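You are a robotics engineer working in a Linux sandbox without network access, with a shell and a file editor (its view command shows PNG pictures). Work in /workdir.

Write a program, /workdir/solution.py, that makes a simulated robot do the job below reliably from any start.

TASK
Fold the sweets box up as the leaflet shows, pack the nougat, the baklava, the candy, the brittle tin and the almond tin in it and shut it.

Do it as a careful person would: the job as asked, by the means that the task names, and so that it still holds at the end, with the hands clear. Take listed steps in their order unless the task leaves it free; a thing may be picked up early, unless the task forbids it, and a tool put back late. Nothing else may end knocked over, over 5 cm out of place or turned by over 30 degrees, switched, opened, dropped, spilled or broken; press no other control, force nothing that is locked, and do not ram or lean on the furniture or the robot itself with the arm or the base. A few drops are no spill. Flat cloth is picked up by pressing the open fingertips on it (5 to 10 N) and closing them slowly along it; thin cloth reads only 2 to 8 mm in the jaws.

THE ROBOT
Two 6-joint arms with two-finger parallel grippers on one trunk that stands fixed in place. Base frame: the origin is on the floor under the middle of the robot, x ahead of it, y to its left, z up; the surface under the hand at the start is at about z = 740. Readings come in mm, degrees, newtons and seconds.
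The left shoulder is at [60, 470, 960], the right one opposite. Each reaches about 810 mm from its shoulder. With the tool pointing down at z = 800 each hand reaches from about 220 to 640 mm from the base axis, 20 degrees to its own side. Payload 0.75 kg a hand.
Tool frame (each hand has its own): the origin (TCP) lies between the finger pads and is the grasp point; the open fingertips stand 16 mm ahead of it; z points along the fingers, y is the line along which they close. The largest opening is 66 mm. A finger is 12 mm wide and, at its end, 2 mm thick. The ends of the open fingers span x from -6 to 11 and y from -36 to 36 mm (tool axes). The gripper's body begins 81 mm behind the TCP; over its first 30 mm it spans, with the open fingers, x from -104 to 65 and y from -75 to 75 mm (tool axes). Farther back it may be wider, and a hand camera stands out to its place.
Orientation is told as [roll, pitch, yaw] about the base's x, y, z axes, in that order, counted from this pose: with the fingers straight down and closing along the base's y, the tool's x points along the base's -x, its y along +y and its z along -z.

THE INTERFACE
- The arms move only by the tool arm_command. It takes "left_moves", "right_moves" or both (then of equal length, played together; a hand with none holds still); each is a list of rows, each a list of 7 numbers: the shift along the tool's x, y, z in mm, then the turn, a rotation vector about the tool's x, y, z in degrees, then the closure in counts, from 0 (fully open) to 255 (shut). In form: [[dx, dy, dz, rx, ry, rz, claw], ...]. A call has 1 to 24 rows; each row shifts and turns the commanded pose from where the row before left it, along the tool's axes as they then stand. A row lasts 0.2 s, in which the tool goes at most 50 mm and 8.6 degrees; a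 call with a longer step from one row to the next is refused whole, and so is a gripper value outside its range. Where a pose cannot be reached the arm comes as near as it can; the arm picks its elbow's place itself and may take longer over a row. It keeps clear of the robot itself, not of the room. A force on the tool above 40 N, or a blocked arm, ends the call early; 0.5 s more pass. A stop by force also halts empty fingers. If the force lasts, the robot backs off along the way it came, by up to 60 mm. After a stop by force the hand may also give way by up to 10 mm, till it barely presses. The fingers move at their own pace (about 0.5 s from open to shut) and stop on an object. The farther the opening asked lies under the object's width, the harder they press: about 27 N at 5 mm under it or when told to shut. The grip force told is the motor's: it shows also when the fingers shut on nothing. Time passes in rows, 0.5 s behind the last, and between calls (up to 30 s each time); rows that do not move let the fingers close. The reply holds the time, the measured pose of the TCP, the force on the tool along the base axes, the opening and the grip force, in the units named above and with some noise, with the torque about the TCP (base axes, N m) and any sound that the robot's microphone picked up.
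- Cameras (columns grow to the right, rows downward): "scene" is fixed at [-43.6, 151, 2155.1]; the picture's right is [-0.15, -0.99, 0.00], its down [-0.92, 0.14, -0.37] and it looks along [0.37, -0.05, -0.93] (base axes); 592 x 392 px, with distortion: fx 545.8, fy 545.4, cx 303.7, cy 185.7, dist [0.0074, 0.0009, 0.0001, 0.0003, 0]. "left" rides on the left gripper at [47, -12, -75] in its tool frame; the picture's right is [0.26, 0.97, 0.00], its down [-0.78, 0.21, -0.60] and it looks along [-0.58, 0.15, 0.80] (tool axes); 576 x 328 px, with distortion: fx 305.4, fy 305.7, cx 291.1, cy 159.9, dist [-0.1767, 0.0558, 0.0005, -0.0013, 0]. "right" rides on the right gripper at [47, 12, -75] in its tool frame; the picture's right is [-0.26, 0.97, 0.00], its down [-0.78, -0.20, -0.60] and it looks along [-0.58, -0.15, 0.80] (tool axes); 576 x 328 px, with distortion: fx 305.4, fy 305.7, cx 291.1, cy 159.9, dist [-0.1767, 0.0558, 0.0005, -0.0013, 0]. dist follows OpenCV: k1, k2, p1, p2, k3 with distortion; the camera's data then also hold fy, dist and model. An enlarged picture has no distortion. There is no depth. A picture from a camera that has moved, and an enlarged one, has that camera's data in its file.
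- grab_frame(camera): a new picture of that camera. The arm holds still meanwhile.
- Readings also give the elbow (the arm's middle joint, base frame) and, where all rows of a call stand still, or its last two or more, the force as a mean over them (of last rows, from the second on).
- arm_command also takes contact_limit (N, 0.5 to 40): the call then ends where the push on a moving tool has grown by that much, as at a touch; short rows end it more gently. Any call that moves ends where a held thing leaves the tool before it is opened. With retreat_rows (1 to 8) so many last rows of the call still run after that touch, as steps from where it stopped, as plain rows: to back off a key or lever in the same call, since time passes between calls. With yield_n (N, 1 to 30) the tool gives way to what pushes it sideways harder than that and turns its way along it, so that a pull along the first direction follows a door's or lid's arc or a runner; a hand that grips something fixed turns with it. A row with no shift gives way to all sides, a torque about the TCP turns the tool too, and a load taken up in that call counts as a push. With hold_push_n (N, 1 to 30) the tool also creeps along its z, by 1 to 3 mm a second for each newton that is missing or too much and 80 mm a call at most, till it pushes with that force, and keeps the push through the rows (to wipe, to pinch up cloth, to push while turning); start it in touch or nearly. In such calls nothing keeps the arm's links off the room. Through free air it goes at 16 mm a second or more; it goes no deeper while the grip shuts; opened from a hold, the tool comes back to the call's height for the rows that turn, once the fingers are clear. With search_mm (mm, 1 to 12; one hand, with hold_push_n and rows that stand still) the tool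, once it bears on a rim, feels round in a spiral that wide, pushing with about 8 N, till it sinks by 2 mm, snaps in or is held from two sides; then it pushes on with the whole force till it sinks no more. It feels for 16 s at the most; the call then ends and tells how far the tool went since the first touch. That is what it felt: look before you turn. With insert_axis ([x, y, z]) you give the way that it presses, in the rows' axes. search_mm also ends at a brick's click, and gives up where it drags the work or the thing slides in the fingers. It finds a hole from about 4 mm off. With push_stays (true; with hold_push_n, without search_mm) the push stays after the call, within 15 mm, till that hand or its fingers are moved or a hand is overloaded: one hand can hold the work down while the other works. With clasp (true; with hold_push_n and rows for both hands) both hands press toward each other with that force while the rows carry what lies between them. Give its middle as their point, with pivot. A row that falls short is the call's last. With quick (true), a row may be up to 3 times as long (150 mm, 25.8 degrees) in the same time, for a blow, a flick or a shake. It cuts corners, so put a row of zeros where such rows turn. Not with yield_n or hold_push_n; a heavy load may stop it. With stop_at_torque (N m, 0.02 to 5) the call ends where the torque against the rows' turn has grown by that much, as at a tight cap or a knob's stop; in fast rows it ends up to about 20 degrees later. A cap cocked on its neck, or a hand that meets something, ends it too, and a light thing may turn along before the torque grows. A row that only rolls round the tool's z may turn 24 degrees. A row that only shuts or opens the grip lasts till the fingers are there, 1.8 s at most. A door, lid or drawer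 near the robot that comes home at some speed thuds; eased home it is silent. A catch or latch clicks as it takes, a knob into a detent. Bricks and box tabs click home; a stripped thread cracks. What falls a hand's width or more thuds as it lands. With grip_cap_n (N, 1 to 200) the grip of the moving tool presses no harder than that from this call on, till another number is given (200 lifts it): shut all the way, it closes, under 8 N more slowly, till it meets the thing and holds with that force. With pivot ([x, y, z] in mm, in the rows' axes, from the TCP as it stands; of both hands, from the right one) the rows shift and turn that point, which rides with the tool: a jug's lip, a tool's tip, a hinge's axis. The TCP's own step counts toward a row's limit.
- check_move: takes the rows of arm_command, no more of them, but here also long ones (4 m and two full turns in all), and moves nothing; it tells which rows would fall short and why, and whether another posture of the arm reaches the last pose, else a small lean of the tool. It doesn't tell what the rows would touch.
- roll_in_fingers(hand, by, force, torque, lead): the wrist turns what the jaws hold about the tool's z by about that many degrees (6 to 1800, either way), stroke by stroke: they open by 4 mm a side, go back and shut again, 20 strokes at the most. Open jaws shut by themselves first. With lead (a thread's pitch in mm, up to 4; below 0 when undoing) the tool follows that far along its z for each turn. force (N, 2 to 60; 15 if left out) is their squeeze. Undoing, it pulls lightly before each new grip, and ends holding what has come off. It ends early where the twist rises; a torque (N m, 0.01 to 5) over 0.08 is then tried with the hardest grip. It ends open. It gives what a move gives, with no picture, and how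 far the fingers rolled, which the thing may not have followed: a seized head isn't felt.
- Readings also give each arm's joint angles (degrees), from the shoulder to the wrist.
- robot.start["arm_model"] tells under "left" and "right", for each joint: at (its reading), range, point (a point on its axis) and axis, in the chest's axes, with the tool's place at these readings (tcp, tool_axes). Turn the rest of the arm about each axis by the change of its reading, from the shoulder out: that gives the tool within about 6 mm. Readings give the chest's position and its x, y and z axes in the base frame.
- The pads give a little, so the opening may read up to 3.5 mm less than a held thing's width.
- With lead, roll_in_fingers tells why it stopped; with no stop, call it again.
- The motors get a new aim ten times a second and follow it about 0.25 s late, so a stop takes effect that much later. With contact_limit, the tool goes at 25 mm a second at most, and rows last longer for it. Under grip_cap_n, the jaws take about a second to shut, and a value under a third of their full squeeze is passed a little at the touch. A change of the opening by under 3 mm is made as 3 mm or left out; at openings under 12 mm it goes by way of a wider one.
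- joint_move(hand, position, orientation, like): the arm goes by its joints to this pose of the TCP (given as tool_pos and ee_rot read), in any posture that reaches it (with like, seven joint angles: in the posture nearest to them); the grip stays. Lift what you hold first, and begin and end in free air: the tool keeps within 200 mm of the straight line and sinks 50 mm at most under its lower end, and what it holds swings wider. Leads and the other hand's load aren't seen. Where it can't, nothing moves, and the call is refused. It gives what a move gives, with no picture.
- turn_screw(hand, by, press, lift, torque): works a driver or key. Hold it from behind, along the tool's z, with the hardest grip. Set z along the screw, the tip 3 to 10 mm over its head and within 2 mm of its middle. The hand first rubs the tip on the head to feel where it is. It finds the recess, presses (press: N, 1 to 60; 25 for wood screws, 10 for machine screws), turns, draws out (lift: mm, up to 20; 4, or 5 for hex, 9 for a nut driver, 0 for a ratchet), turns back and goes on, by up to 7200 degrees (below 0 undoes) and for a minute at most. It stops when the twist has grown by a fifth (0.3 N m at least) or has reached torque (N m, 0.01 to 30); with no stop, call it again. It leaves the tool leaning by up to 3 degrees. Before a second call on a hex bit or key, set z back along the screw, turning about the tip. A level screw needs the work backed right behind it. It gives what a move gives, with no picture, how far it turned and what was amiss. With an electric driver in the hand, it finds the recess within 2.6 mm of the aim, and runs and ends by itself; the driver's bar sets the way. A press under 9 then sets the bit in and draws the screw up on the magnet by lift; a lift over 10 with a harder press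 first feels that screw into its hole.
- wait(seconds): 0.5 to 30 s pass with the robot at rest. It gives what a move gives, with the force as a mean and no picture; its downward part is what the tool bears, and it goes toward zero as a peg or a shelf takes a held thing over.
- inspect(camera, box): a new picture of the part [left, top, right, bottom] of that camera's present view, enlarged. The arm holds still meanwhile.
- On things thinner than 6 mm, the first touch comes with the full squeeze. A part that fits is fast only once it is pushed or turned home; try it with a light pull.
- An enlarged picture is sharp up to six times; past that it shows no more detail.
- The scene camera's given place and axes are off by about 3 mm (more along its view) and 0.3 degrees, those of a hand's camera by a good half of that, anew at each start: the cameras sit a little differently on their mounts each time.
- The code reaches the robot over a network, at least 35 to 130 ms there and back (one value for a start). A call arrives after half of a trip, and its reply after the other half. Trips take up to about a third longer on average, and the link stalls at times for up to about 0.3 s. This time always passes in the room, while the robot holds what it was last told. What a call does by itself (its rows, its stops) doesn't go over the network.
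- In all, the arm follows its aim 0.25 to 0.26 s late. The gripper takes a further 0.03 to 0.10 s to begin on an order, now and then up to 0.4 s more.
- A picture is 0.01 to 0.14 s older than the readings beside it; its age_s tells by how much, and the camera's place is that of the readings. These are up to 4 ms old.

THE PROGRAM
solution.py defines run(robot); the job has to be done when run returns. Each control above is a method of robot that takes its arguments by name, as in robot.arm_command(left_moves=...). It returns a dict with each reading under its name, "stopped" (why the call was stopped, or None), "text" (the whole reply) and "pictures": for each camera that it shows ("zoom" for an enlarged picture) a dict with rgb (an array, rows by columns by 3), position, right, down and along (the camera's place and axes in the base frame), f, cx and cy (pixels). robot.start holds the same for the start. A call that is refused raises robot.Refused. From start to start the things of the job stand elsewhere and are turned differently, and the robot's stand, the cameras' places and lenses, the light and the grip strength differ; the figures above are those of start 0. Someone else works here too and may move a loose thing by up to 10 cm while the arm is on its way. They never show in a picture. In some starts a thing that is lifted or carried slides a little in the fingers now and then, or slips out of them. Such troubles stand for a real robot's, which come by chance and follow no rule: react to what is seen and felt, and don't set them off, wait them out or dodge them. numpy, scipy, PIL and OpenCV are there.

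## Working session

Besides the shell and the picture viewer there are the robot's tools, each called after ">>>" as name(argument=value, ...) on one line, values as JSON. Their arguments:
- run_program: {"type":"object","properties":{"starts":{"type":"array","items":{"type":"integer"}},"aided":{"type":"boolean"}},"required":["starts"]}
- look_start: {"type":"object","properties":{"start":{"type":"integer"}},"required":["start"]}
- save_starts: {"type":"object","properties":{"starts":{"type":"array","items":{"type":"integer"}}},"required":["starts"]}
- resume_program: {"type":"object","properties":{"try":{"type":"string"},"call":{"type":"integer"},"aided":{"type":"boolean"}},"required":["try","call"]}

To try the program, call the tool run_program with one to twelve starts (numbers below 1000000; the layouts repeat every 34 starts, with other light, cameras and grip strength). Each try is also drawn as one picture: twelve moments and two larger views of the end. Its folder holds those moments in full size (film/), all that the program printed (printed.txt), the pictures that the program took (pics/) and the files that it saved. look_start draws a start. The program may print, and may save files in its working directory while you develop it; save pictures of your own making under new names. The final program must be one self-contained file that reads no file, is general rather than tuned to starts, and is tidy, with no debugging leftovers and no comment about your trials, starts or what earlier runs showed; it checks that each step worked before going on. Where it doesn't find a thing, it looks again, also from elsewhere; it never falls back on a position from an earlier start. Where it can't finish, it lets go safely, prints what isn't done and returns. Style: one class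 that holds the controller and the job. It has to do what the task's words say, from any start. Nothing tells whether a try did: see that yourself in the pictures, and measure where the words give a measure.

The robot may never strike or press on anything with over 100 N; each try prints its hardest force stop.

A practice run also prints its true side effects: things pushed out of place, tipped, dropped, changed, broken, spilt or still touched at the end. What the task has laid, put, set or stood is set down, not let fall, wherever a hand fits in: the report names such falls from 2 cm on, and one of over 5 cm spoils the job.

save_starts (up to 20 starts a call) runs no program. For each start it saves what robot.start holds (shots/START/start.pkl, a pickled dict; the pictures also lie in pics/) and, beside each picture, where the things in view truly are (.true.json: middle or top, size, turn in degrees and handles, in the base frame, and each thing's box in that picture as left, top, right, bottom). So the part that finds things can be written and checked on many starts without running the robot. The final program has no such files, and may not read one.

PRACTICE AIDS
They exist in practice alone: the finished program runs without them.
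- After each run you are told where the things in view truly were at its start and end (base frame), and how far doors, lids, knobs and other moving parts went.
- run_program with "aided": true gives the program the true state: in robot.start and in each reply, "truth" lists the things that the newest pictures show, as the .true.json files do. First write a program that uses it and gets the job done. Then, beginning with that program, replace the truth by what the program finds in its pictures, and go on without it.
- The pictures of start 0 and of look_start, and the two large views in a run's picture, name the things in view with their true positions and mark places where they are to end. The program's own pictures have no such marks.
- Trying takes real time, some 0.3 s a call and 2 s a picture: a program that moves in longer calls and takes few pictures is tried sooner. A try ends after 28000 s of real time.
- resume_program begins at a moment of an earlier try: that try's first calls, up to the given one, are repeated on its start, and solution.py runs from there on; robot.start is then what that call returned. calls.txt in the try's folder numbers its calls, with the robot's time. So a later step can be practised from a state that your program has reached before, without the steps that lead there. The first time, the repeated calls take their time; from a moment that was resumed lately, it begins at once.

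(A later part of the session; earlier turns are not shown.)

```bash
cd /workdir; sed -n 1,420p solution.py
```

```text
"""Fold a mailer box from its flat blank, pack five sweets in it and shut it.

Lengths are in mm, angles in degrees, forces in N.  The box frame has its origin
on the table under the middle of the floor panel, with y toward the lid.
"""
import re
from collections import namedtuple
from contextlib import suppress
from functools import partial
from itertools import product

import cv2
import numpy as np
from scipy.ndimage import map_coordinates
from scipy.optimize import least_squares
from scipy.spatial.transform import Rotation

HANDS = ("left", "right")
SIDE = {"left": 1, "right": -1}
OTHER = {"left": "right", "right": "left"}
TABLE = 740.0
CARD = 3.0
EASEL = np.array([200.0, 215.0, 305.0])
UP = np.array([0.0, 0.0, 1.0])
GRID = np.arange(0.0, 1500.0, 5.0)
GROUND = np.stack(np.broadcast_arrays(GRID[:, None], GRID - 750, TABLE), -1)
COMPASS = np.array([wave(np.radians(np.arange(0, 360, 10))) for wave in (np.cos, np.sin)])

# The arms: links, joint senses and limits, servo stiffness, sag and friction.
SHOULDER = {h: np.array([60.0, 470.0 * SIDE[h], 960.0]) for h in HANDS}
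SENSE = {"left": np.array([-1.0, 1, 1, -1, 1, -1]), "right": np.ones(6)}
UPPER_ARM, FOREARM, WRIST = np.array([59.55, 0.0, 300.0]), 300.0, 199.7
FLANGE = np.array([[0.0, 0, 1], [0, 1, 0], [-1, 0, 0]])
DOWN = np.diag([-1.0, 1.0, -1.0])
JOINT_LOW = np.array([-170.0, -100, 14, -165, 10, -170])
JOINT_HIGH = np.array([170.0, 68, 170, 165, 122, 170])
TRUNK = (182.0, 837.0)
SERVO = np.radians([80.0, 250, 210, 55, 110, 35])
SAG = np.array([0.0, 0.21, 0.07, 1.5, 1.5, 4.0])
PLAY = np.array([0.28, 0.70, 0.52, 0.05, 0.10, 0.30])
TIP = np.array([3.0, 0.0, 16.0])
OPEN = 66.0
BITE = 13.0

# A hand as balls (x, y, distance behind the fingertips, radius); a finger's y counts from its inner face.
FINGER = np.array([(k * x, y, h, r) for x, y, h, r in (
    (2.5, 1.7, 3, 2.3), (4.5, 3.3, 10, 3), (6.5, 5.6, 20, 4), (8.5, 8.4, 32, 5.5), (11.5, 11.6, 46, 7.3),
    (14.5, 15.3, 62, 9.5), (13, 16.5, 78, 12)) for k in (1, -1)])
BODY = np.array([(x, y, 101, 15) for x in (-9, 14) for y in range(-63, 64, 21)] + [
    (50, 12, 95, 16), (30, 12, 100, 12), (-97, 0, 131, 33), (-60, 0, 127, 30), (-9, 0, 131, 32),
    (0, 0, 175, 44), (0, 0, 216, 46)], float)
LOAD = np.array([(x, y, 3, 16) for x in (-12, 12) for y in (-16, 16)], float)

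# The blank: for each panel its parent, a point and the axis of its crease, and its outline.
PANELS = {
    "floor": (None, None, None, [(84, -84), (84, 84), (-84, 84), (-84, -84)]),
    "front": ("floor", (0, -84), (-1, 0), [(85, -134), (85, -84), (-85, -84), (-85, -134)]),
    "rim": ("front", (0, -134), (-1, 0), [(81, -141), (81, -134), (-81, -134), (-81, -141)]),
    "inner": ("rim", (0, -141), (-1, 0), [
        (-78.2, -189.8), (-64, -189.8), (-61.8, -193), (-30.8, -193), (-28.3, -189.8), (28.3, -189.8),
        (30.8, -193), (61.8, -193), (64, -189.8), (78.2, -189.8), (80.7, -141), (-80.7, -141)]),
    "back": ("floor", (0, 84), (1, 0), [(84, 84), (84, 134.3), (-84, 134.3), (-84, 84)]),
    "lid": ("back", (0, 134.3), (1, 0), [(80.3, 134.3), (80.3, 292.5), (-80.3, 292.5), (-80.3, 134.3)]),
    "flap": ("lid", (0, 292.5), (1, 0), [(74.7, 292.5), (63, 334.2), (-63, 334.2), (-74.7, 292.5)]),
}
for _s in (1, -1):
    for _name, _parent, _point, _axis, _outline in (
            ("side", "floor", (84, 0), (0, -_s), [(84, -81.6), (134, -81.6), (134, 81.6), (84, 81.6)]),
            ("front ear", ("side", _s), (0, -81), (-1, 0),
             [(87.5, -141.3), (122, -141.3), (131.8, -121.5), (131.8, -81.6), (87.5, -81.6)]),
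            ("back ear", ("side", _s), (0, 81), (1, 0),
             [(87.5, 81.6), (131.8, 81.6), (131.8, 117.5), (122, 138), (87.5, 138)]),
            ("wing", "lid", (79.5, 0), (0, -_s), [
                (80.3, 141), (87.6, 142.3), (96.6, 148.3), (103.5, 156), (113.2, 170.3), (121.3, 187),
                (121.3, 269.5), (80.3, 286)])):
        PANELS[_name, _s] = (_parent, (_point[0] * _s, _point[1]), _axis, [(x * _s, y) for x, y in _outline][::_s])

FRONT_EARS = (("front ear", 1), ("front ear", -1))
LOCKED = {"front": 90.0, "rim": 80.0, "inner": 99.0, **dict.fromkeys(FRONT_EARS, 90.0)}
RIM = (0.0, -80.0, 53.5)

# How front wall, rim and inner wall share the turn as they are rolled over; once the last two are curled, a push on
# the inner wall no longer raises the front wall.
ROLL = np.array([(0, 0, 0), (0, 0, 18), (11, 8, 31), (24, 10, 36), (86, 10, 36), (90, 12, 40), (90, 13, 77),
                 (90, 18, 107), (90, 23, 123), (90, 58, 122), (90, 90, 122)], float)
CURLED = 90.0

# The sweets in the order of packing: their size, their place in the box (across it, and toward the left hand); then
# all their shades and those that only they have, each as lowest and highest hue, least saturation and least vividness.
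Sweet = namedtuple("Sweet", "size round slot shades mark")
SWEETS = {
    "nougat": Sweet((55, 40, 20), False, (-48, 23.5), (78, 160, 0.14, 0.42), (92, 130, 0.2, 0.52)),
    "baklava": Sweet((50, 42, 21), False, (0, 23.5), (-35, 8, 0.12, 0.42), (-20, 4, 0.15, 0.6)),
    "candy": Sweet((56, 36, 20), False, (46, 23.5), (32.5, 60, 0.25, 0.79), (37, 52, 0.31, 0.87)),
    "brittle tin": Sweet((50, 50, 20), True, (-31, -37.5), (4, 17, 0.3, 0.6), (5, 15, 0.44, 0.91)),
    "almond tin": Sweet((50, 50, 20), True, (31, -37.5), (180, 240, 0.12, 0.4), (198, 225, 0.2, 0.5)),
}
CARD_TINT = np.float32((1.0, 0.963, 0.895))

# One moment of a fold: where the hand is, how it pushes and with which finger, how the card then stands, and from how
# far off the hand comes in.
Step = namedtuple("Step", "pose opening force finger folds clear", defaults=[13])


class Failed(Exception):
    """A step of the job could not be done."""


def turn(axis, angle):
    """Rotation about the x, y or z axis (0, 1, 2)."""
    c, s = np.cos(np.radians(angle)), np.sin(np.radians(angle))
    i, j = (axis + 1) % 3, (axis + 2) % 3
    R = np.eye(3)
    R[i, i], R[i, j], R[j, i], R[j, j] = c, -s, s, c
    return R


def spin(vector):
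    return cv2.Rodrigues(np.radians(np.asarray(vector, float)))[0]


def spin_of(R):
    return Rotation.from_matrix(R).as_rotvec(degrees=True)


def frame(R=None, p=(0, 0, 0)):
    M = np.eye(4)
    M[:3, :3], M[:3, 3] = np.eye(3) if R is None else R, p
    return M


def inverse(M):
    return frame(M[:3, :3].T, -M[:3, :3].T @ M[:3, 3])


def carry(M, points):
    return np.asarray(points, float) @ M[:3, :3].T + M[:3, 3]


def blend(A, B, t):
    R = A[:3, :3] @ spin(t * spin_of(A[:3, :3].T @ B[:3, :3]))
    return frame(R, A[:3, 3] + t * (B[:3, 3] - A[:3, 3]))


def unit(v):
    return np.asarray(v, float) / max(np.linalg.norm(v), 1e-9)


def wrap(angle):
    return (angle + 180) % 360 - 180


def lean(heading, tilt, roll=0.0):
    """Fingers leaning by tilt from straight down toward heading, rolled about themselves."""
    return turn(2, heading) @ turn(1, -tilt) @ DOWN @ turn(2, roll)


def axes(z, y):
    """Orientation whose fingers point along z and close as nearly along y as they can."""
    z = unit(z)
    y = unit(y - z * np.dot(y, z))
    return np.c_[np.cross(y, z), y, z]


def sin(angle):
    return np.sin(np.radians(angle))


def cos(angle):
    return np.cos(np.radians(angle))


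def title(panel):
    return panel if isinstance(panel, str) else f"{'right' if panel[1] > 0 else 'left'} {panel[0]}"


def on_table(place, height=0.0):
    return frame(turn(2, place[2]), (place[0], place[1], TABLE + height))


def arm_chain(hand, q):
    """Pose of the TCP, and each joint's axis and a point on it."""
    q = q * SENSE[hand]
    R1 = turn(2, q[0])
    R2 = R1 @ turn(1, q[1])
    R3 = R2 @ turn(1, q[2] - 90)
    R5 = R3 @ turn(0, q[3]) @ turn(1, q[4])
    elbow = SHOULDER[hand] + R2 @ UPPER_ARM
    wrist = elbow + FOREARM * R3[:, 0]
    axes = np.array([UP, R1[:, 1], R1[:, 1], R3[:, 0], R5[:, 1], R5[:, 0]]) * SENSE[hand][:, None]
    points = np.array([SHOULDER[hand], SHOULDER[hand], elbow, wrist, wrist, wrist])
    return frame(R5 @ turn(0, q[5]) @ FLANGE, wrist + WRIST * R5[:, 0]), axes, points


def arm_angles(hand, M):
    """Joint angles that put the TCP at M; out of reach, the elbow comes out straight."""
    R = M[:3, :3] @ FLANGE.T
    w = M[:3, 3] - WRIST * R[:, 0] - SHOULDER[hand]
    upper, d = np.linalg.norm(UPPER_ARM), np.linalg.norm(w)
    crook = np.arctan2(UPPER_ARM[0], UPPER_ARM[2])
    at_shoulder = np.arccos(np.clip((upper ** 2 + d ** 2 - FOREARM ** 2) / (2 * upper * d), -1, 1))
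    at_elbow = np.arccos(np.clip((upper ** 2 + FOREARM ** 2 - d ** 2) / (2 * upper * FOREARM), -1, 1))
    q = np.degrees([np.arctan2(w[1], w[0]), np.arccos(w[2] / d) - at_shoulder - crook, np.pi - at_elbow + crook])
    W = (turn(2, q[0]) @ turn(1, q[1] + q[2] - 90)).T @ R
    wrist = [np.arctan2(W[1, 0], -W[2, 0]), np.arccos(np.clip(W[0, 0], -1, 1)), np.arctan2(W[0, 1], W[0, 2])]
    return np.r_[q, np.degrees(wrist)] * SENSE[hand]


def joint_loads(hand, q, force):
    """Torques (N m) at the joints from the arm's weight, and from a force (x, y, z[, aside]) at the fingertips."""
    M, axes, points = arm_chain(hand, q)
    shoulder, elbow, wrist = points[1:4]
    masses = ((0.8, 0.6 * elbow + 0.4 * shoulder, 2), (0.32, 0.65 * elbow + 0.35 * wrist, 3),
              (0.41, 0.15 * elbow + 0.85 * wrist, 4), (0.12, wrist + 45 * M[:3, 2], 5),
              (0.45, carry(M, (-8, 0, -95)), 6))
    weight = np.zeros(6)
    for mass, at, joints in masses:
        weight[:joints] += (np.cross(at - points, -9.81e-3 * mass * UP) * axes).sum(1)[:joints]
    at = carry(M, TIP + (0, sum(force[3:]), 0))
    return weight, (np.cross(at - points, force[:3]) * axes).sum(1) / 1000


def hand_balls(hand, M, opening, load=None):
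    """Balls (centre, radius, distance behind the fingertips) that cover a hand at M, its load and its forearm."""
    finger = FINGER + (0, opening / 2, 0, 0)
    balls = np.r_[finger, finger * (1, -1, 1, 1), BODY * (1, -SIDE[hand], 1, 1), LOAD[:4 if load else 0]]
    elbow, wrist = arm_chain(hand, arm_angles(hand, M @ frame(p=-TIP)))[2][2:4]
    arm = np.c_[np.linspace(wrist, elbow, 7)[1:], np.full((6, 2), (36, 300))]
    return np.r_[np.c_[carry(M, balls[:, :3] * (1, 1, -1)), balls[:, 3], balls[:, 2]], arm]


def room_between(a, b):
    """Least gap between two sets of balls; near the fingertips a gap counts for more."""
    gap = np.linalg.norm(a[:, None, :3] - b[:, :3], axis=2) - a[:, 3:4] - b[:, 3]
    return (gap * np.maximum(1, 70 / (np.maximum(a[:, 4:], b[:, 4]) + 20))).min()


def trunk_gap(balls):
    return (np.linalg.norm(np.maximum(balls[:, (0, 2)] - TRUNK, 0), axis=1) - balls[:, 3]).min(keepdims=True)


def leaning_board(place):
    """The easel, with the middle of its lower edge at a place, as a block."""
    return inverse(on_table(place) @ frame(turn(1, 27))), np.array([-5, -EASEL[1], -100]), EASEL


def panel_frames(folds):
    """For each panel, the map from the flat blank to the box frame."""
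    frames = {}
    for name, (parent, point, axis, _) in PANELS.items():
        if parent is None:
            frames[name] = np.eye(4)
        else:
            R, p = spin(np.r_[axis, 0] * folds.get(name, 0.0)), np.r_[point, CARD / 2]
            frames[name] = frames[parent] @ frame(R, p - R @ p)
    return frames


def cut_edges(spacing):
    """Points along the blank's outer cut edges, as (panel, point, outward normal)."""
    shapes = [np.float32(panel[3]) for panel in PANELS.values()]
    found = []
    for name, shape in zip(PANELS, shapes):
        for a, b in zip(shape, np.roll(shape, -1, 0)):
            length = np.linalg.norm(b - a)
            along, count = (b - a) / length, max(1, int(length / spacing))
            normal = np.array([along[1], -along[0]], float)
            for s in 2 + (np.arange(count) + 0.5) / count * (length - 4) if length > 8 else ():
                p = a + along * s
                if all(cv2.pointPolygonTest(other, tuple(p + 6 * normal), True) < -2 for other in shapes):
                    found.append((name, np.r_[p, CARD], np.r_[normal, 0]))
    return found


def project(picture, camera, points):
    """Pixels of points seen from the camera pose, and whether they fall inside the picture."""
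    X = (np.asarray(points, float) - camera[:3, 3]) @ camera[:3, :3]
    depth = np.maximum(X[..., 2], 1e-3)
    x, y = X[..., 0] / depth, X[..., 1] / depth
    r2 = np.minimum(x * x + y * y, 4)
    k1, k2, p1, p2, k3 = picture.get("dist", np.zeros(5))
    gain = 1 + r2 * (k1 + r2 * (k2 + r2 * k3))
    u = (x * gain + 2 * p1 * x * y + p2 * (r2 + 2 * x * x)) * picture["f"] + picture["cx"]
    v = (y * gain + 2 * p2 * x * y + p1 * (r2 + 2 * y * y)) * picture.get("fy", picture["f"]) + picture["cy"]
    rows, columns = picture["rgb"].shape[:2]
    return np.stack([u, v], -1), (X[..., 2] > 20) & (u > 2) & (u < columns - 3) & (v > 2) & (v < rows - 3)


def sample(image, pixels):
    return map_coordinates(image, [pixels[..., 1], pixels[..., 0]], order=1, mode="nearest")


def given_camera(picture):
    U, _, V = np.linalg.svd(np.c_[picture["right"], picture["down"], picture["along"]])
    return frame(U @ V, picture["position"])


def sweet_corners(name):
    """Points on the edges of a sweet's top and bottom."""
    sweet = SWEETS[name]
    ring = COMPASS.T if sweet.round else np.array(list(product((1, -1), repeat=2)))
    return np.vstack([np.c_[ring / 2, np.full(len(ring), z)] for z in (0, 1)]) * sweet.size


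def outline_points(spacing):
    """Points round every panel of the flat blank: the panel's number, the point and the outward normal."""
    found = []
    for number, panel in enumerate(PANELS.values()):
        shape = np.array(panel[3], float)
        for a, b in zip(shape, np.roll(shape, -1, 0)):
            count, along = int(np.linalg.norm(b - a) / spacing + 0.3), unit(b - a)
            found += [(number, *(a + (b - a) * (k + 0.5) / count), 0, along[1], -along[0], 0) for k in range(count)]
    found = np.array(found)
    return found[:, 0].astype(int), found[:, 1:4], found[:, 4:]


def panel_chart():
    """The flat blank as a chart of panel numbers, two cells to the mm, with its origin at cell 400, 400."""
    chart = np.full((1100, 800), -1, np.int32)
    for number, panel in enumerate(PANELS.values()):
        cv2.fillPoly(chart, [np.int32(np.round(np.array(panel[3]) * 2 + 400))], number)
    return chart


OWNER, POINTS, NORMALS = outline_points(7)
CHART = panel_chart()
FACE = np.argwhere(CHART[::10, ::10] >= 0) * 10
CUT = CHART[tuple(np.int32((POINTS + 1.2 * NORMALS) * 2 + 400.5).T[1::-1])] < 0


def frames_at(place, folds):
    return on_table(place) @ np.array(list(panel_frames(folds).values()))


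def placed(frames, index, points):
    """Where points of the outline lie in the base frame."""
    return np.einsum("nij,nj->ni", frames[OWNER[index], :3, :3], points) + frames[OWNER[index], :3, 3]


def first_hit(frames, eye, targets):
    """How far behind each target the ray from the eye first meets a panel, and which panel that is."""
    R, rays = frames[:, :3, :3], targets - eye
    origin, way = np.einsum("pji,pj->pi", R, eye - frames[:, :3, 3])[:, None], rays @ R
    t = (CARD / 2 - origin[..., 2]) / (way[..., 2] + 1e-9)
    cell = np.clip((origin[..., :2] + t[..., None] * way[..., :2]) * 2 + 400.5, 0, (799, 1099)).astype(int)
    t[(CHART[cell[..., 1], cell[..., 0]] != np.arange(len(R))[:, None]) | (t < 0)] = np.inf
    return (t.min(0) - 1) * np.linalg.norm(rays, axis=1), t.argmin(0)

class BoxFolder:
    """The controller of both arms and the job that it does."""

    def __init__(self, robot):
        self.robot = robot
        self.reply = robot.start
        self.command = {h: self.read_pose(h) for h in HANDS}
        self.claw = {h: 0 for h in HANDS}
        self.mount = {h: inverse(self.read_pose(h)) @ given_camera(robot.start["pictures"][h]) for h in HANDS}
        self.lenses = robot.start["pictures"]
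        self.errors = {"left": np.zeros(18), "right": np.zeros(18), "scene": np.zeros(6)}
        self.bias = {h: np.zeros(6) for h in HANDS}
        self.goal = {h: self.pose(h) for h in HANDS}
        self.push = {h: np.zeros(3) for h in HANDS}
        self.adrift, self.heard = True, ""
        self.troubles, self.random = 0, np.random.default_rng(0)
        self.place = np.zeros(3)
        self.folds = {name: 0.0 for name in PANELS}
        self.sweets = {}
        self.white = dict.fromkeys(self.lenses, (190.0, 183.0, 170.0))
        self.bare, self.near_edge, self.fixtures = None, None, []
        self.edges = cut_edges(5)

    # ------------------------------------------------------------------ the arms

    def call(self, control, **arguments):
        reply = getattr(self.robot, control)(**arguments)
        if "left_tool_pos" in reply:
            self.reply = reply
        self.heard += str(reply.get("heard") or "")
        return reply

    def read_pose(self, hand):
        R = Rotation.from_euler("xyz", self.reply[hand + "_ee_rot"], degrees=True).as_matrix()
        return frame(R @ DOWN, self.reply[hand + "_tool_pos"])

    def motors(self, hand):
        return arm_angles(hand, self.read_pose(hand))

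    @staticmethod
    def stand(hand, errors):
        """How the arm's foot truly stands against its drawing."""
        R = spin(errors[9:12])
        return frame(R, SHOULDER[hand] - R @ SHOULDER[hand] + errors[6:9])

    def tcp_at(self, hand, q, errors):
        return self.stand(hand, errors) @ arm_chain(hand, q + errors[:6])[0]

    def pose(self, hand):
        """True pose of the point between the fingertips."""
        return self.tcp_at(hand, self.motors(hand), self.errors[hand]) @ frame(p=TIP)

    def solve(self, hand, M):
        """Motor angles that truly put the point between the fingertips at M."""
        errors = self.errors[hand]
        return arm_angles(hand, inverse(self.stand(hand, errors)) @ M @ frame(p=-TIP)) - errors[:6]

    def margin(self, hand, M):
        """Degrees that the nearest joint has left to its limit at M."""
        q = self.solve(hand, M)
        return min((q - JOINT_LOW).min(), (JOINT_HIGH - q).min())

    def aim_for(self, hand, q, sense, force):
        """Commanded pose under which the soft joints come to q while the fingertips push with force."""
        weight, load = joint_loads(hand, q, force)
        return arm_chain(hand, q - SAG * weight + PLAY * sense + load / SERVO + self.bias[hand])[0]

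    def rows_along(self, hand, path):
        """Rows for a path of (true pose, opening, force), with sag and friction made up for."""
        command, rows = self.command[hand], []
        q_before = self.solve(hand, self.goal[hand]) if np.any(path[0][2]) else self.motors(hand)
        sense = np.zeros(6)
```

```bash
cd /workdir; sed -n 420,860p solution.py
```

```text
        sense = np.zeros(6)
        for M, opening, force in path:
            q = self.solve(hand, M)
            step = q - q_before
            if (q < JOINT_LOW - 4).any() or (q > JOINT_HIGH + 2).any() or abs(step).max() > 90:
                raise Failed(f"the {hand} hand cannot reach where it has to go")
            sense = np.where(abs(step) > 1e-6, np.clip(step / 0.05, -1, 1), sense)
            target = self.aim_for(hand, q, sense, force)
            D = inverse(command) @ target
            shift, rotation = D[:3, 3], spin_of(D[:3, :3])
            part = min(1.0, 49.5 / (np.linalg.norm(shift) + 1e-9), 8.55 / (np.linalg.norm(rotation) + 1e-9))
            rows.append([*(part * shift).tolist(), *(part * rotation).tolist(), round(255 * (1 - opening / OPEN))])
            command, q_before = command @ frame(spin(part * rotation), part * shift), q
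        return rows

    def follow(self, grip=None, **paths):
        """Play the hands' paths together; a stop because the card gave way between the fingers is passed over."""
        length = max(map(len, paths.values()))
        paths = {h: path + path[-1:] * (length - len(path)) for h, path in paths.items()}
        rows = {h: self.rows_along(h, path) for h, path in paths.items()}
        for first in range(0, length, 24):
            part = {h: rows[h][first:first + 24] for h in rows}
            reply = self.call("arm_command", **{h + "_moves": part[h] for h in part},
                              **({"grip_cap_n": grip} if grip else {}))
            self.claw.update({h: part[h][-1][6] for h in part})
            if reply["stopped"] or "out of reach" in reply["text"]:
                staying = {h: [(self.goal[h], self.opening(h), self.push[h])] * 2 for h in HANDS}
                self.adrift = True
                for h in HANDS if "now the measured one" in reply["text"] else part:
                    self.command[h] = self.aim_for(h, self.motors(h), np.zeros(6), (0, 0, 0))
                    self.goal[h], self.push[h] = self.pose(h), np.zeros(3)
                slip = re.search(r"row (\d+).*left the tool", reply["stopped"] or "")
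                if not slip:
                    raise Failed(reply["stopped"] or "a pose is out of reach")
                done = min(first + int(slip[1]), length - 1)
                return self.follow(**{**staying, **{h: path[done:] for h, path in paths.items()}})
            for h in part:
                for row in part[h]:
                    self.command[h] = self.command[h] @ frame(spin(row[3:6]), row[:3])
        for h, path in paths.items():
            self.goal[h], self.push[h] = path[-1][0], np.array(path[-1][2], float)

    def width(self, hand):
        return self.reply[hand + "_gripper_width"]

    def opening(self, hand):
        return OPEN * (1 - self.claw[hand] / 255)

    def line(self, hand, poses, step=20.0, opening=None, force=(0, 0, 0), start=None):
        """A path through the poses in straight pieces, in rows of at most step mm."""
        path, A = [], self.goal[hand] if start is None else start
        opening = self.opening(hand) if opening is None else opening
        for B in poses:
            D = inverse(A) @ B
            count = int(max(np.linalg.norm(D[:3, 3]) / step, np.linalg.norm(spin_of(D[:3, :3])) / min(7, step))) + 1
            path += [(blend(A, B, (i + 1) / count), opening, force) for i in range(count)]
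            A = B
        return path

    def move(self, hand, *poses, rest=0, grip=None, **how):
        path = self.line(hand, poses or [self.goal[hand]], **how)
        self.follow(grip, **{hand: path + path[-1:] * rest})

    def settle(self, hand, within=1.0, tries=3):
        """Work off what friction has left of the error, in free air."""
        for _ in range(tries):
            if np.linalg.norm(self.pose(hand)[:3, 3] - self.goal[hand][:3, 3]) < within:
                return
            miss = self.solve(hand, self.goal[hand]) - self.motors(hand)
            self.follow(**{hand: [(self.goal[hand], self.opening(hand), (0, 0, 0))]})
            left = self.solve(hand, self.goal[hand]) - self.motors(hand)
            self.bias[hand] += np.clip(0.7 * left, -0.3, 0.3) * (abs(miss) > 0.03)

    def swing(self, hand, M, opening, height, start=None):
        """A path to M by the joints, with the fingertips at a height over the table except at its two ends."""
        A, path, floor = self.goal[hand] if start is None else start, [], TABLE + height
        ends = [frame(p=UP * max(0, floor - X[2, 3])) @ X for X in (A, M)]
        q0, q1 = (self.solve(hand, X) for X in ends)
        poses = []
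        for t in np.linspace(0, 1, 61):
            X = self.tcp_at(hand, q0 + t * (q1 - q0), self.errors[hand]) @ frame(p=TIP)
            poses.append(frame(p=UP * max(0, floor - X[2, 3])) @ X)
        poses = [A] + poses + [M]
        steps = [inverse(X) @ Y for X, Y in zip(poses, poses[1:])]
        cost = np.r_[0, np.cumsum([1e-6 + max(np.linalg.norm(D[:3, 3]) / 36, np.linalg.norm(spin_of(D[:3, :3])) / 7.5)
                                   for D in steps])]
        for s in np.linspace(0, cost[-1], int(cost[-1]) + 2)[1:]:
            i = min(np.searchsorted(cost, s) - 1, len(steps) - 1)
            X = blend(poses[i], poses[i + 1], (s - cost[i]) / (cost[i + 1] - cost[i]))
            path.append((X, opening, (0, 0, 0)))
        return path

    def ways(self, hand, M, opening, lowest):
        """Paths to M: straight swings at rising heights, then detours by an upright pose nearer the trunk."""
        for height in range(lowest, 320, 45):
            yield self.swing(hand, M, opening, height)
        q0, q1 = self.solve(hand, self.goal[hand]), self.solve(hand, M)
        for height, x, t in product((240, 170, 290), (420, 340), (1, 0.5, 0)):
            X = arm_chain(hand, q0 + t * (q1 - q0))[0]
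            via = frame(axes(-UP, X[:3, 1]), (x, X[1, 3], TABLE + height))
            yield (self.swing(hand, via, opening, height if t == 1 else lowest)
                   + self.swing(hand, M, opening, height if t == 0 else lowest, via))

    def route(self, hand, M, opening, lowest=90, load=None):
        """The first way to M that clears the box and the other hand, with the room that it leaves."""
        things, other = self.standing(self.folds) + self.lying(load), self.balls(OTHER[hand])
        best, enough = (-np.inf, None), 16
        for path in self.ways(hand, M, opening, lowest):
            if min(self.margin(hand, X) for X, _, _ in path) < -2:
                continue
            balls = [hand_balls(hand, X, max(opening, self.width(hand)), load) for X, _, _ in path[:-1] or path]
            room = min(min(self.room(b, things), room_between(b, other) - 10) for b in balls)
            if room > best[0] + 2:
                best = (room, path)
            enough -= 0.5
            if best[0] > enough:
                break
        return best if best[1] else (0, self.swing(hand, M, opening, 20))

    def travel(self, hand, M, opening, **how):
        self.follow(**{hand: self.route(hand, M, opening, **how)[1]})

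    def balls(self, hand):
        return hand_balls(hand, self.pose(hand), self.width(hand))

    @staticmethod
    def back_off(M, distance):
        return frame(p=distance * unit(UP - M[:3, 2])) @ M

    def anchor(self):
        """Make the commanded poses known by small moves to poses given outright."""
        for hand in HANDS:
            M = frame(p=10 * UP) @ self.read_pose(hand)
            angles = Rotation.from_matrix(M[:3, :3] @ DOWN).as_euler("xyz", degrees=True)
            self.call("joint_move", hand=hand, position=M[:3, 3].tolist(), orientation=angles.tolist(),
                      like=self.reply[hand + "_joint angles"])
            self.command[hand], self.goal[hand] = M, self.pose(hand)
        self.adrift = False

    def lookout(self, hand, aside=False):
        """Where a hand waits with its camera on the box: near the trunk, or out at its side."""
        target = np.clip(carry(self.box(), (0, 45, 0)), (400, -60, 0), (430, 60, np.inf))
        if aside:
            return self.viewpoint(hand, target, 490, lean(-112 * SIDE[hand], 22), 0.05)
        return self.viewpoint(hand, target, 440, lean(-70 * SIDE[hand], 6), -0.09)

    def step_aside(self):
        """Take both hands out to their sides."""
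        paths = {h: self.swing(h, self.lookout(h, True), OPEN, 150) for h in HANDS}
        self.follow(**{h: path + path[-1:] for h, path in paths.items()})

    def spread_arms(self):
        self.follow(**{h: self.swing(h, frame(lean(-45 * SIDE[h], 0), (320, 370 * SIDE[h], 960)), OPEN, 0)
                       for h in HANDS})

    def withdraw(self):
        """Let go of whatever the hands touch and draw them back."""
        for hand in sorted(HANDS, key=lambda h: np.linalg.norm(self.push[h])):
            for _ in range(3):
                M = self.pose(hand)
                if M[2, 3] > TABLE + 150 and not self.push[hand].any():
                    break
                try:
                    self.goal[hand], self.push[hand] = M, np.zeros(3)
                    self.move(hand, opening=min(OPEN, self.width(hand) + 30), grip=200, rest=2)
                    self.move(hand, M @ frame(p=(0, 0, -30)), self.back_off(M, 75), step=12)
                    break
                except Failed:
                    continue

    def stand_by(self):
        """Bring both hands to their lookouts."""
        routes = {h: self.route(h, self.lookout(h), OPEN)[0] for h in HANDS}
        for hand in sorted(HANDS, key=lambda h: -routes[h]):
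            if np.linalg.norm((inverse(self.lookout(hand)) @ self.goal[hand] - np.eye(4)) * (90, 90, 90, 1)) > 25:
                self.travel(hand, self.back_off(self.lookout(hand), 10), self.opening(hand))
                self.move(hand, self.lookout(hand), opening=OPEN, grip=200, rest=1)
        if self.adrift:
            self.anchor()

    def come_clear(self):
        """Stand by; hands that are stopped on their way there are drawn back and set out anew."""
        for _ in range(2):
            with suppress(Failed, self.robot.Refused):
                return self.stand_by()
            self.withdraw()
        return self.stand_by()

    # ------------------------------------------------------------------ the cameras

    def view_of(self, name, picture):
        """A picture with the motor angles under which it was taken."""
        view = dict(picture, name=name, rgb=np.asarray(picture["rgb"]), given=given_camera(picture))
        if name in HANDS:
            view["q"] = arm_angles(name, view["given"] @ inverse(self.mount[name]))
        colour = cv2.GaussianBlur(view["rgb"].astype(np.float32), (0, 0), 0.7)
        view["red"], view["blue"] = colour[..., 0], colour[..., 2]
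        return view

    def look(self, name, box=None):
        if box is None:
            return self.view_of(name, self.call("grab_frame", camera=name)["pictures"][name])
        return self.view_of(name, self.call("inspect", camera=name, box=box)["pictures"]["zoom"])

    def camera(self, view, errors=None):
        """True pose of the camera of a view."""
        name = view["name"]
        errors = self.errors[name] if errors is None else errors
        seat = view["given"] if name == "scene" else self.tcp_at(name, view["q"], errors) @ self.mount[name]
        return seat @ frame(spin(errors[-3:]), errors[-6:-3])

    def box(self):
        return on_table(self.place)

    @staticmethod
    def card_and_table(view):
        """How much each pixel looks like pale card, and like the brown table."""
        ratio = view["blue"] / (view["red"] + 1)
        return (np.clip((ratio - 0.58) * 8, 0, 1) * np.clip((view["red"] - 60) / 40, 0, 1),
                np.clip((0.68 - ratio) * 8, 0, 1) * np.clip((view["red"] - 30) / 25, 0, 1))

    def flat_edges(self):
        B = self.box()
        return carry(B, [e[1] for e in self.edges]), np.array([e[2] for e in self.edges]) @ B[:3, :3].T

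    @staticmethod
    def find_rim(view, camera, points, normals, reach):
        """Where card meets table near the projected points: which were found, their pixels and normals."""
        pixels, seen = project(view, camera, points)
        tangent = project(view, camera, points + np.cross(normals, UP))[0] - pixels
        across = tangent[:, ::-1] * [-1, 1] / (np.linalg.norm(tangent, axis=1, keepdims=True) + 1e-9)
        across *= np.sign((across * (project(view, camera, points + normals)[0] - pixels)).sum(1))[:, None]
        offsets = np.arange(-reach - 3, reach + 3.1, 0.5)
        line = pixels[:, None] + offsets[:, None] * across[:, None]
        blue, red = sample(view["blue"], line), sample(view["red"], line)
        drop = blue[:, 4:-8] - blue[:, 8:-4]
        likely = (red[:, 12:] > 35) & (blue[:, 12:] < 0.72 * red[:, 12:]) & (blue[:, :-12] > 0.66 * red[:, :-12])
        i, k = np.arange(len(points)), (drop * likely)[:, 1:-1].argmax(1) + 1
        a, b, c = drop[i, k - 1], drop[i, k], drop[i, k + 1]
        offset = offsets[6:-6][k] + 0.5 * np.clip(0.5 * (a - c) / np.minimum(a - 2 * b + c, -1e-3), -1, 1)
        found = seen & likely[i, k] & (b > 0.15 * blue[i, k]) & (points[:, 0] > TRUNK[0] + 45)
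        return found, (pixels + offset[:, None] * across)[found], across[found]

    def match_blank(self, view, spread):
        """Pixels of the flat blank's rim in a view whose camera may be turned by up to spread degrees."""
        points, normals = self.flat_edges()
        camera = self.camera(view)
        card, table = (cv2.GaussianBlur(m, (0, 0), 2) for m in self.card_and_table(view))
        pivot, grid = camera @ frame(p=(0, 0, 60)), np.linspace(-spread, spread, 2 * int(spread) + 1)

        def score(C):
            (inner, seen), (outer, _) = project(view, C, points - 4 * normals), project(view, C, points + 4 * normals)
            return (sample(card, inner) * sample(table, outer) * seen).sum()

        camera = max((pivot @ frame(spin((a, b, c))) @ inverse(pivot) @ camera
                      for a in grid for b in grid for c in grid[::2]), key=score)
        for reach in (12, 8, 5, 3, 3):
            found, pixels, across = self.find_rim(view, camera, points, normals, reach)
            if found.sum() < 25:
                return None

            def misfit(x):
                at = project(view, camera @ frame(spin(x[3:]), x[:3]), points[found])[0]
                return np.r_[((at - pixels) * across).sum(1), x[:3] / 30, x[3:] / 5]

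            fit = least_squares(misfit, np.zeros(6), loss="cauchy", f_scale=reach / 6)
            camera = camera @ frame(spin(fit.x[3:]), fit.x[:3])
        close = abs(fit.fun[:-6]) < 1.2
        if close.sum() < max(25, 0.6 * len(close)):
            return None
        return view, np.flatnonzero(found)[close], pixels[close], across[close]

    def adjust(self, matches):
        """Fit the blank's place and the errors of arms and cameras to matched views; tells the worst one's miss."""
        arm = np.r_[1.0, 0.7, 0.7, 3, 1, 2.5, 3, 3, 3, 0.5, 0.5, 0.2, 1, 1, 2.5, 0.2, 0.2, 0.2]
        scale = np.r_[arm, arm, 3, 3, 5, 0.3, 0.3, 0.3, 300, 300, 300]
        place, rim = self.place.copy(), np.array([e[1] for e in self.edges])

        def unpack(x):
            x = x * scale
            return {"left": x[:18], "right": x[18:36], "scene": x[36:42]}, place + x[42:]

        def misfit(x):
            errors, at = unpack(x)
            parts = [x]
            for view, index, pixels, across in matches:
                seen = project(view, self.camera(view, errors[view["name"]]), carry(on_table(at), rim[index]))[0]
                miss = ((seen - pixels) * across).sum(1) / 1.5
                parts.append(miss / (1 + miss ** 2) ** 0.3)
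            return np.concatenate(parts)

        start = np.r_[self.errors["left"], self.errors["right"], self.errors["scene"], 0, 0, 0] / scale
        fit = least_squares(misfit, start, x_scale="jac", max_nfev=25)
        self.errors, self.place = unpack(fit.x)
        parts = np.split(fit.fun, np.cumsum([len(start)] + [len(match[1]) for match in matches]))[1:-1]
        return 1.5 * max(np.percentile(abs(part), 70) for part in parts)

    def search_blank(self, views):
        """The blank's place from views of the table: the best match of its rim and its face."""
        cell = 4.0
        xs, ys = np.arange(-150, 1000, cell), np.arange(-600, 600, cell)
        ground = np.stack([*np.meshgrid(xs, ys, indexing="ij"), np.full((len(xs), len(ys)), TABLE + CARD)], -1)
        card, table = np.zeros((2,) + ground.shape[:2], np.float32)
        for view in views:
            pixels, seen = project(view, self.camera(view), ground)
            weight = seen * (1.0 if view["name"] == "scene" else 0.35)
            for total, mask in zip((card, table), self.card_and_table(view)):
                total += sample(mask, pixels) * weight
        rim = np.array([e[1][:2] + 8 * e[2][:2] for e in self.edges])
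        best, half = (-np.inf, None), 90
        for yaw in range(-180, 180, 3):
            R = turn(2, yaw)[:2, :2]
            face, ring = np.zeros((2, 2 * half + 1, 2 * half + 1), np.float32)
            for panel in PANELS.values():
                cv2.fillPoly(face, [np.int32(np.round(np.array(panel[3]) @ R.T / cell + half))[:, ::-1]], 1.0)
            for i, j in np.int32(np.round(rim @ R.T / cell + half)):
                cv2.circle(ring, (int(j), int(i)), 2, 1.0, -1)
            ring *= 1 - face
            score = (cv2.matchTemplate(card - 1.5 * table, face / face.sum(), cv2.TM_CCORR)
                     + cv2.matchTemplate(table - 0.5 * card, ring / ring.sum(), cv2.TM_CCORR))
            i, j = np.unravel_index(score.argmax(), score.shape)
            best = max(best, (score[i, j], (xs[i + half], ys[j + half], yaw)))
        return np.array(best[1], float)

    def viewpoint(self, hand, target, distance, R, aside=0.0):
        """Pose of the fingertips with orientation R from which the camera faces target."""
        mount = self.mount[hand]
        at = target - R @ mount[:3, :3] @ unit((aside * SIDE[hand], -0.1, 1)) * distance
        return frame(R, at - R @ (mount[:3, 3] - TIP))

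    def survey_poses(self, hand, count=6):
        """Poses that see much of the blank's rim and differ widely in every joint."""
        points, _ = self.flat_edges()
        picture = self.lenses[hand]
        free = cv2.erode(np.uint8(self.finger_mask(hand) == 0), np.ones((9, 9), np.uint8)).astype(np.float32)
        random, options = self.random, []
        for _ in range(1500):
            R = lean(-60 * SIDE[hand] + random.uniform(-90, 90), random.uniform(0, 35), random.uniform(-180, 180))
            target = carry(self.box(), (random.uniform(-100, 100), random.uniform(-150, 280), 0))
            M = self.viewpoint(hand, target, random.uniform(220, 340), R)
            x, y, z = M[:3, 3]
            if z < TABLE + 75 or not 290 < x < 500 or y * SIDE[hand] < -60 or self.margin(hand, M) < 12:
                continue
            pixels, seen = project(picture, M @ frame(p=-TIP) @ self.mount[hand], points)
            options.append(((sample(free, pixels) * seen).sum(), self.solve(hand, M), M))
        options = sorted(options, key=lambda o: -o[0])[:max(count, len(options) // 2)]
        chosen, scale = options[:1], np.array([15, 12, 20, 20, 20, 110])
        while len(chosen) < min(count, len(options)):
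            chosen.append(max(options, key=lambda o: o[0] * min(np.linalg.norm((o[1] - c[1]) / scale) for c in chosen)))
        return [c[2] for c in sorted(chosen, key=lambda c: -c[1][5])]

    def finger_mask(self, hand):
        """Where the open fingers stand in a hand's picture."""
        return np.uint8(np.asarray(self.lenses[hand]["rgb"]).max(2) < 70)

    def survey(self, views):
        """Find the blank and learn from views of it how arms and cameras truly stand; tells whether all agree."""
        self.errors = {name: np.zeros_like(errors) for name, errors in self.errors.items()}
        matches, miss = [], np.inf
        for hand in (None, *HANDS):
            for M in self.survey_poses(hand) if hand else ():
                path = self.swing(hand, M, OPEN, 75)
                self.follow(**{hand: path + path[-1:] * 2})
                views.append(self.look(hand))
                match = self.match_blank(views[-1], 6 if sum(m[0]["name"] == hand for m in matches) < 2 else 2)
                if match:
                    matches.append(match)
                    self.adjust(matches)
            self.spread_arms()
            views.append(self.look("scene"))
            if not hand:
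                self.place = self.search_blank(views)
            matches += filter(None, [self.match_blank(views[-1], 0)])
            miss = self.adjust(matches) if matches else miss
        return miss < 1.0 and all(sum(m[0]["name"] == hand for m in matches) > 3 for hand in HANDS)

    def calibrate(self):
        """Get to know the arms, the cameras, the table and where the blank and the sweets lie."""
        views = [self.view_of(name, picture) for name, picture in self.lenses.items()]
        self.anchor()
        for _ in range(3):
            if self.survey(views):
                break
            self.stand_by()
            views = [self.look(hand) for hand in HANDS]
        else:
            raise Failed("the blank cannot be made out")
        self.measure_table(views)
        self.find_easel()
        self.balance(views)
        views = [self.prepare(view) for view in views]
        for name in reversed(SWEETS):
            self.search(name, views)

    def measure_table(self, views):
        """Map the bare table top and find its near edge."""
        bare = np.zeros(GROUND.shape[:2], np.uint8)
        for view in views:
            pixels, seen = project(view, self.camera(view), GROUND)
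            bare |= seen & (sample(self.card_and_table(view)[1], pixels) > 0.8)
        for panel in PANELS.values():
            outline = carry(self.box(), np.c_[panel[3], np.zeros(len(panel[3]))])[:, :2] + (0, 750)
            cv2.fillPoly(bare, [np.int32(outline[:, ::-1] / GRID[1] + 0.5)], 2)
        self.bare = cv2.morphologyEx(np.uint8(bare > 0), cv2.MORPH_CLOSE, np.ones((3, 3), np.uint8))
        beside = abs(GRID - 750) < 450
        top = ((bare == 1)[:, beside].sum(1) / (bare != 2)[:, beside].sum(1)) > 0.4
        middle = int(self.place[0] / GRID[1])
        self.near_edge = min(GRID[np.flatnonzero(~top[:middle])[-1] + 1], self.place[0] - 120)

    def find_easel(self):
        """Find the leaflet's easel by the ground that it hides, and keep it as a block that leans back."""
        best, half = (-np.inf, None), 60
        cells = GRID[1] * (np.indices((2 * half + 1, 2 * half + 1)).transpose(1, 2, 0) - half)
        for yaw in range(-30, 31, 2):
            deep, aside = np.moveaxis(cells @ turn(2, yaw)[:2, :2], 2, 0)
            foot = (abs(deep - 45) < 45) & (abs(aside) < EASEL[1])
            around = (abs(deep - 25) < 65) & (abs(aside) < EASEL[1] + 40) & ~foot
            pattern = np.float32(around / around.sum() - foot / foot.sum())
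            score = cv2.matchTemplate(np.float32(self.bare), pattern, cv2.TM_CCORR)[40:110]
            i, j = np.unravel_index(score.argmax(), score.shape)
            best = max(best, (score[i, j], (GRID[i + 40 + half], GRID[j + half] - 750, yaw)))
        self.fixtures.append(leaning_board(best[1]))

    # ------------------------------------------------------------------ watching the box

    def close_up(self, name, points):
        """An enlarged picture of the part of a camera's view that holds the points."""
        picture = self.lenses[name]
        if name == "scene":
            camera = given_camera(picture)
        else:
            camera = self.pose(name) @ frame(p=-TIP) @ self.mount[name]
        size = np.array(picture["rgb"].shape[1::-1], float)
        pixels = np.clip(project(picture, camera, points)[0], 0, size)
        half = size / 2 * np.clip(((np.ptp(pixels, axis=0) + 24) / size).max(), 1 / 5, 0.98)
        middle = np.clip((pixels.min(0) + pixels.max(0)) / 2, half, size - half)
        return self.look(name, np.r_[middle - half, middle + half].astype(int).tolist())

    def corners(self, folds):
        return np.vstack([carry(self.box() @ F, np.c_[PANELS[name][3], np.zeros(len(PANELS[name][3]))])
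                          for name, F in panel_frames(folds).items()])
```

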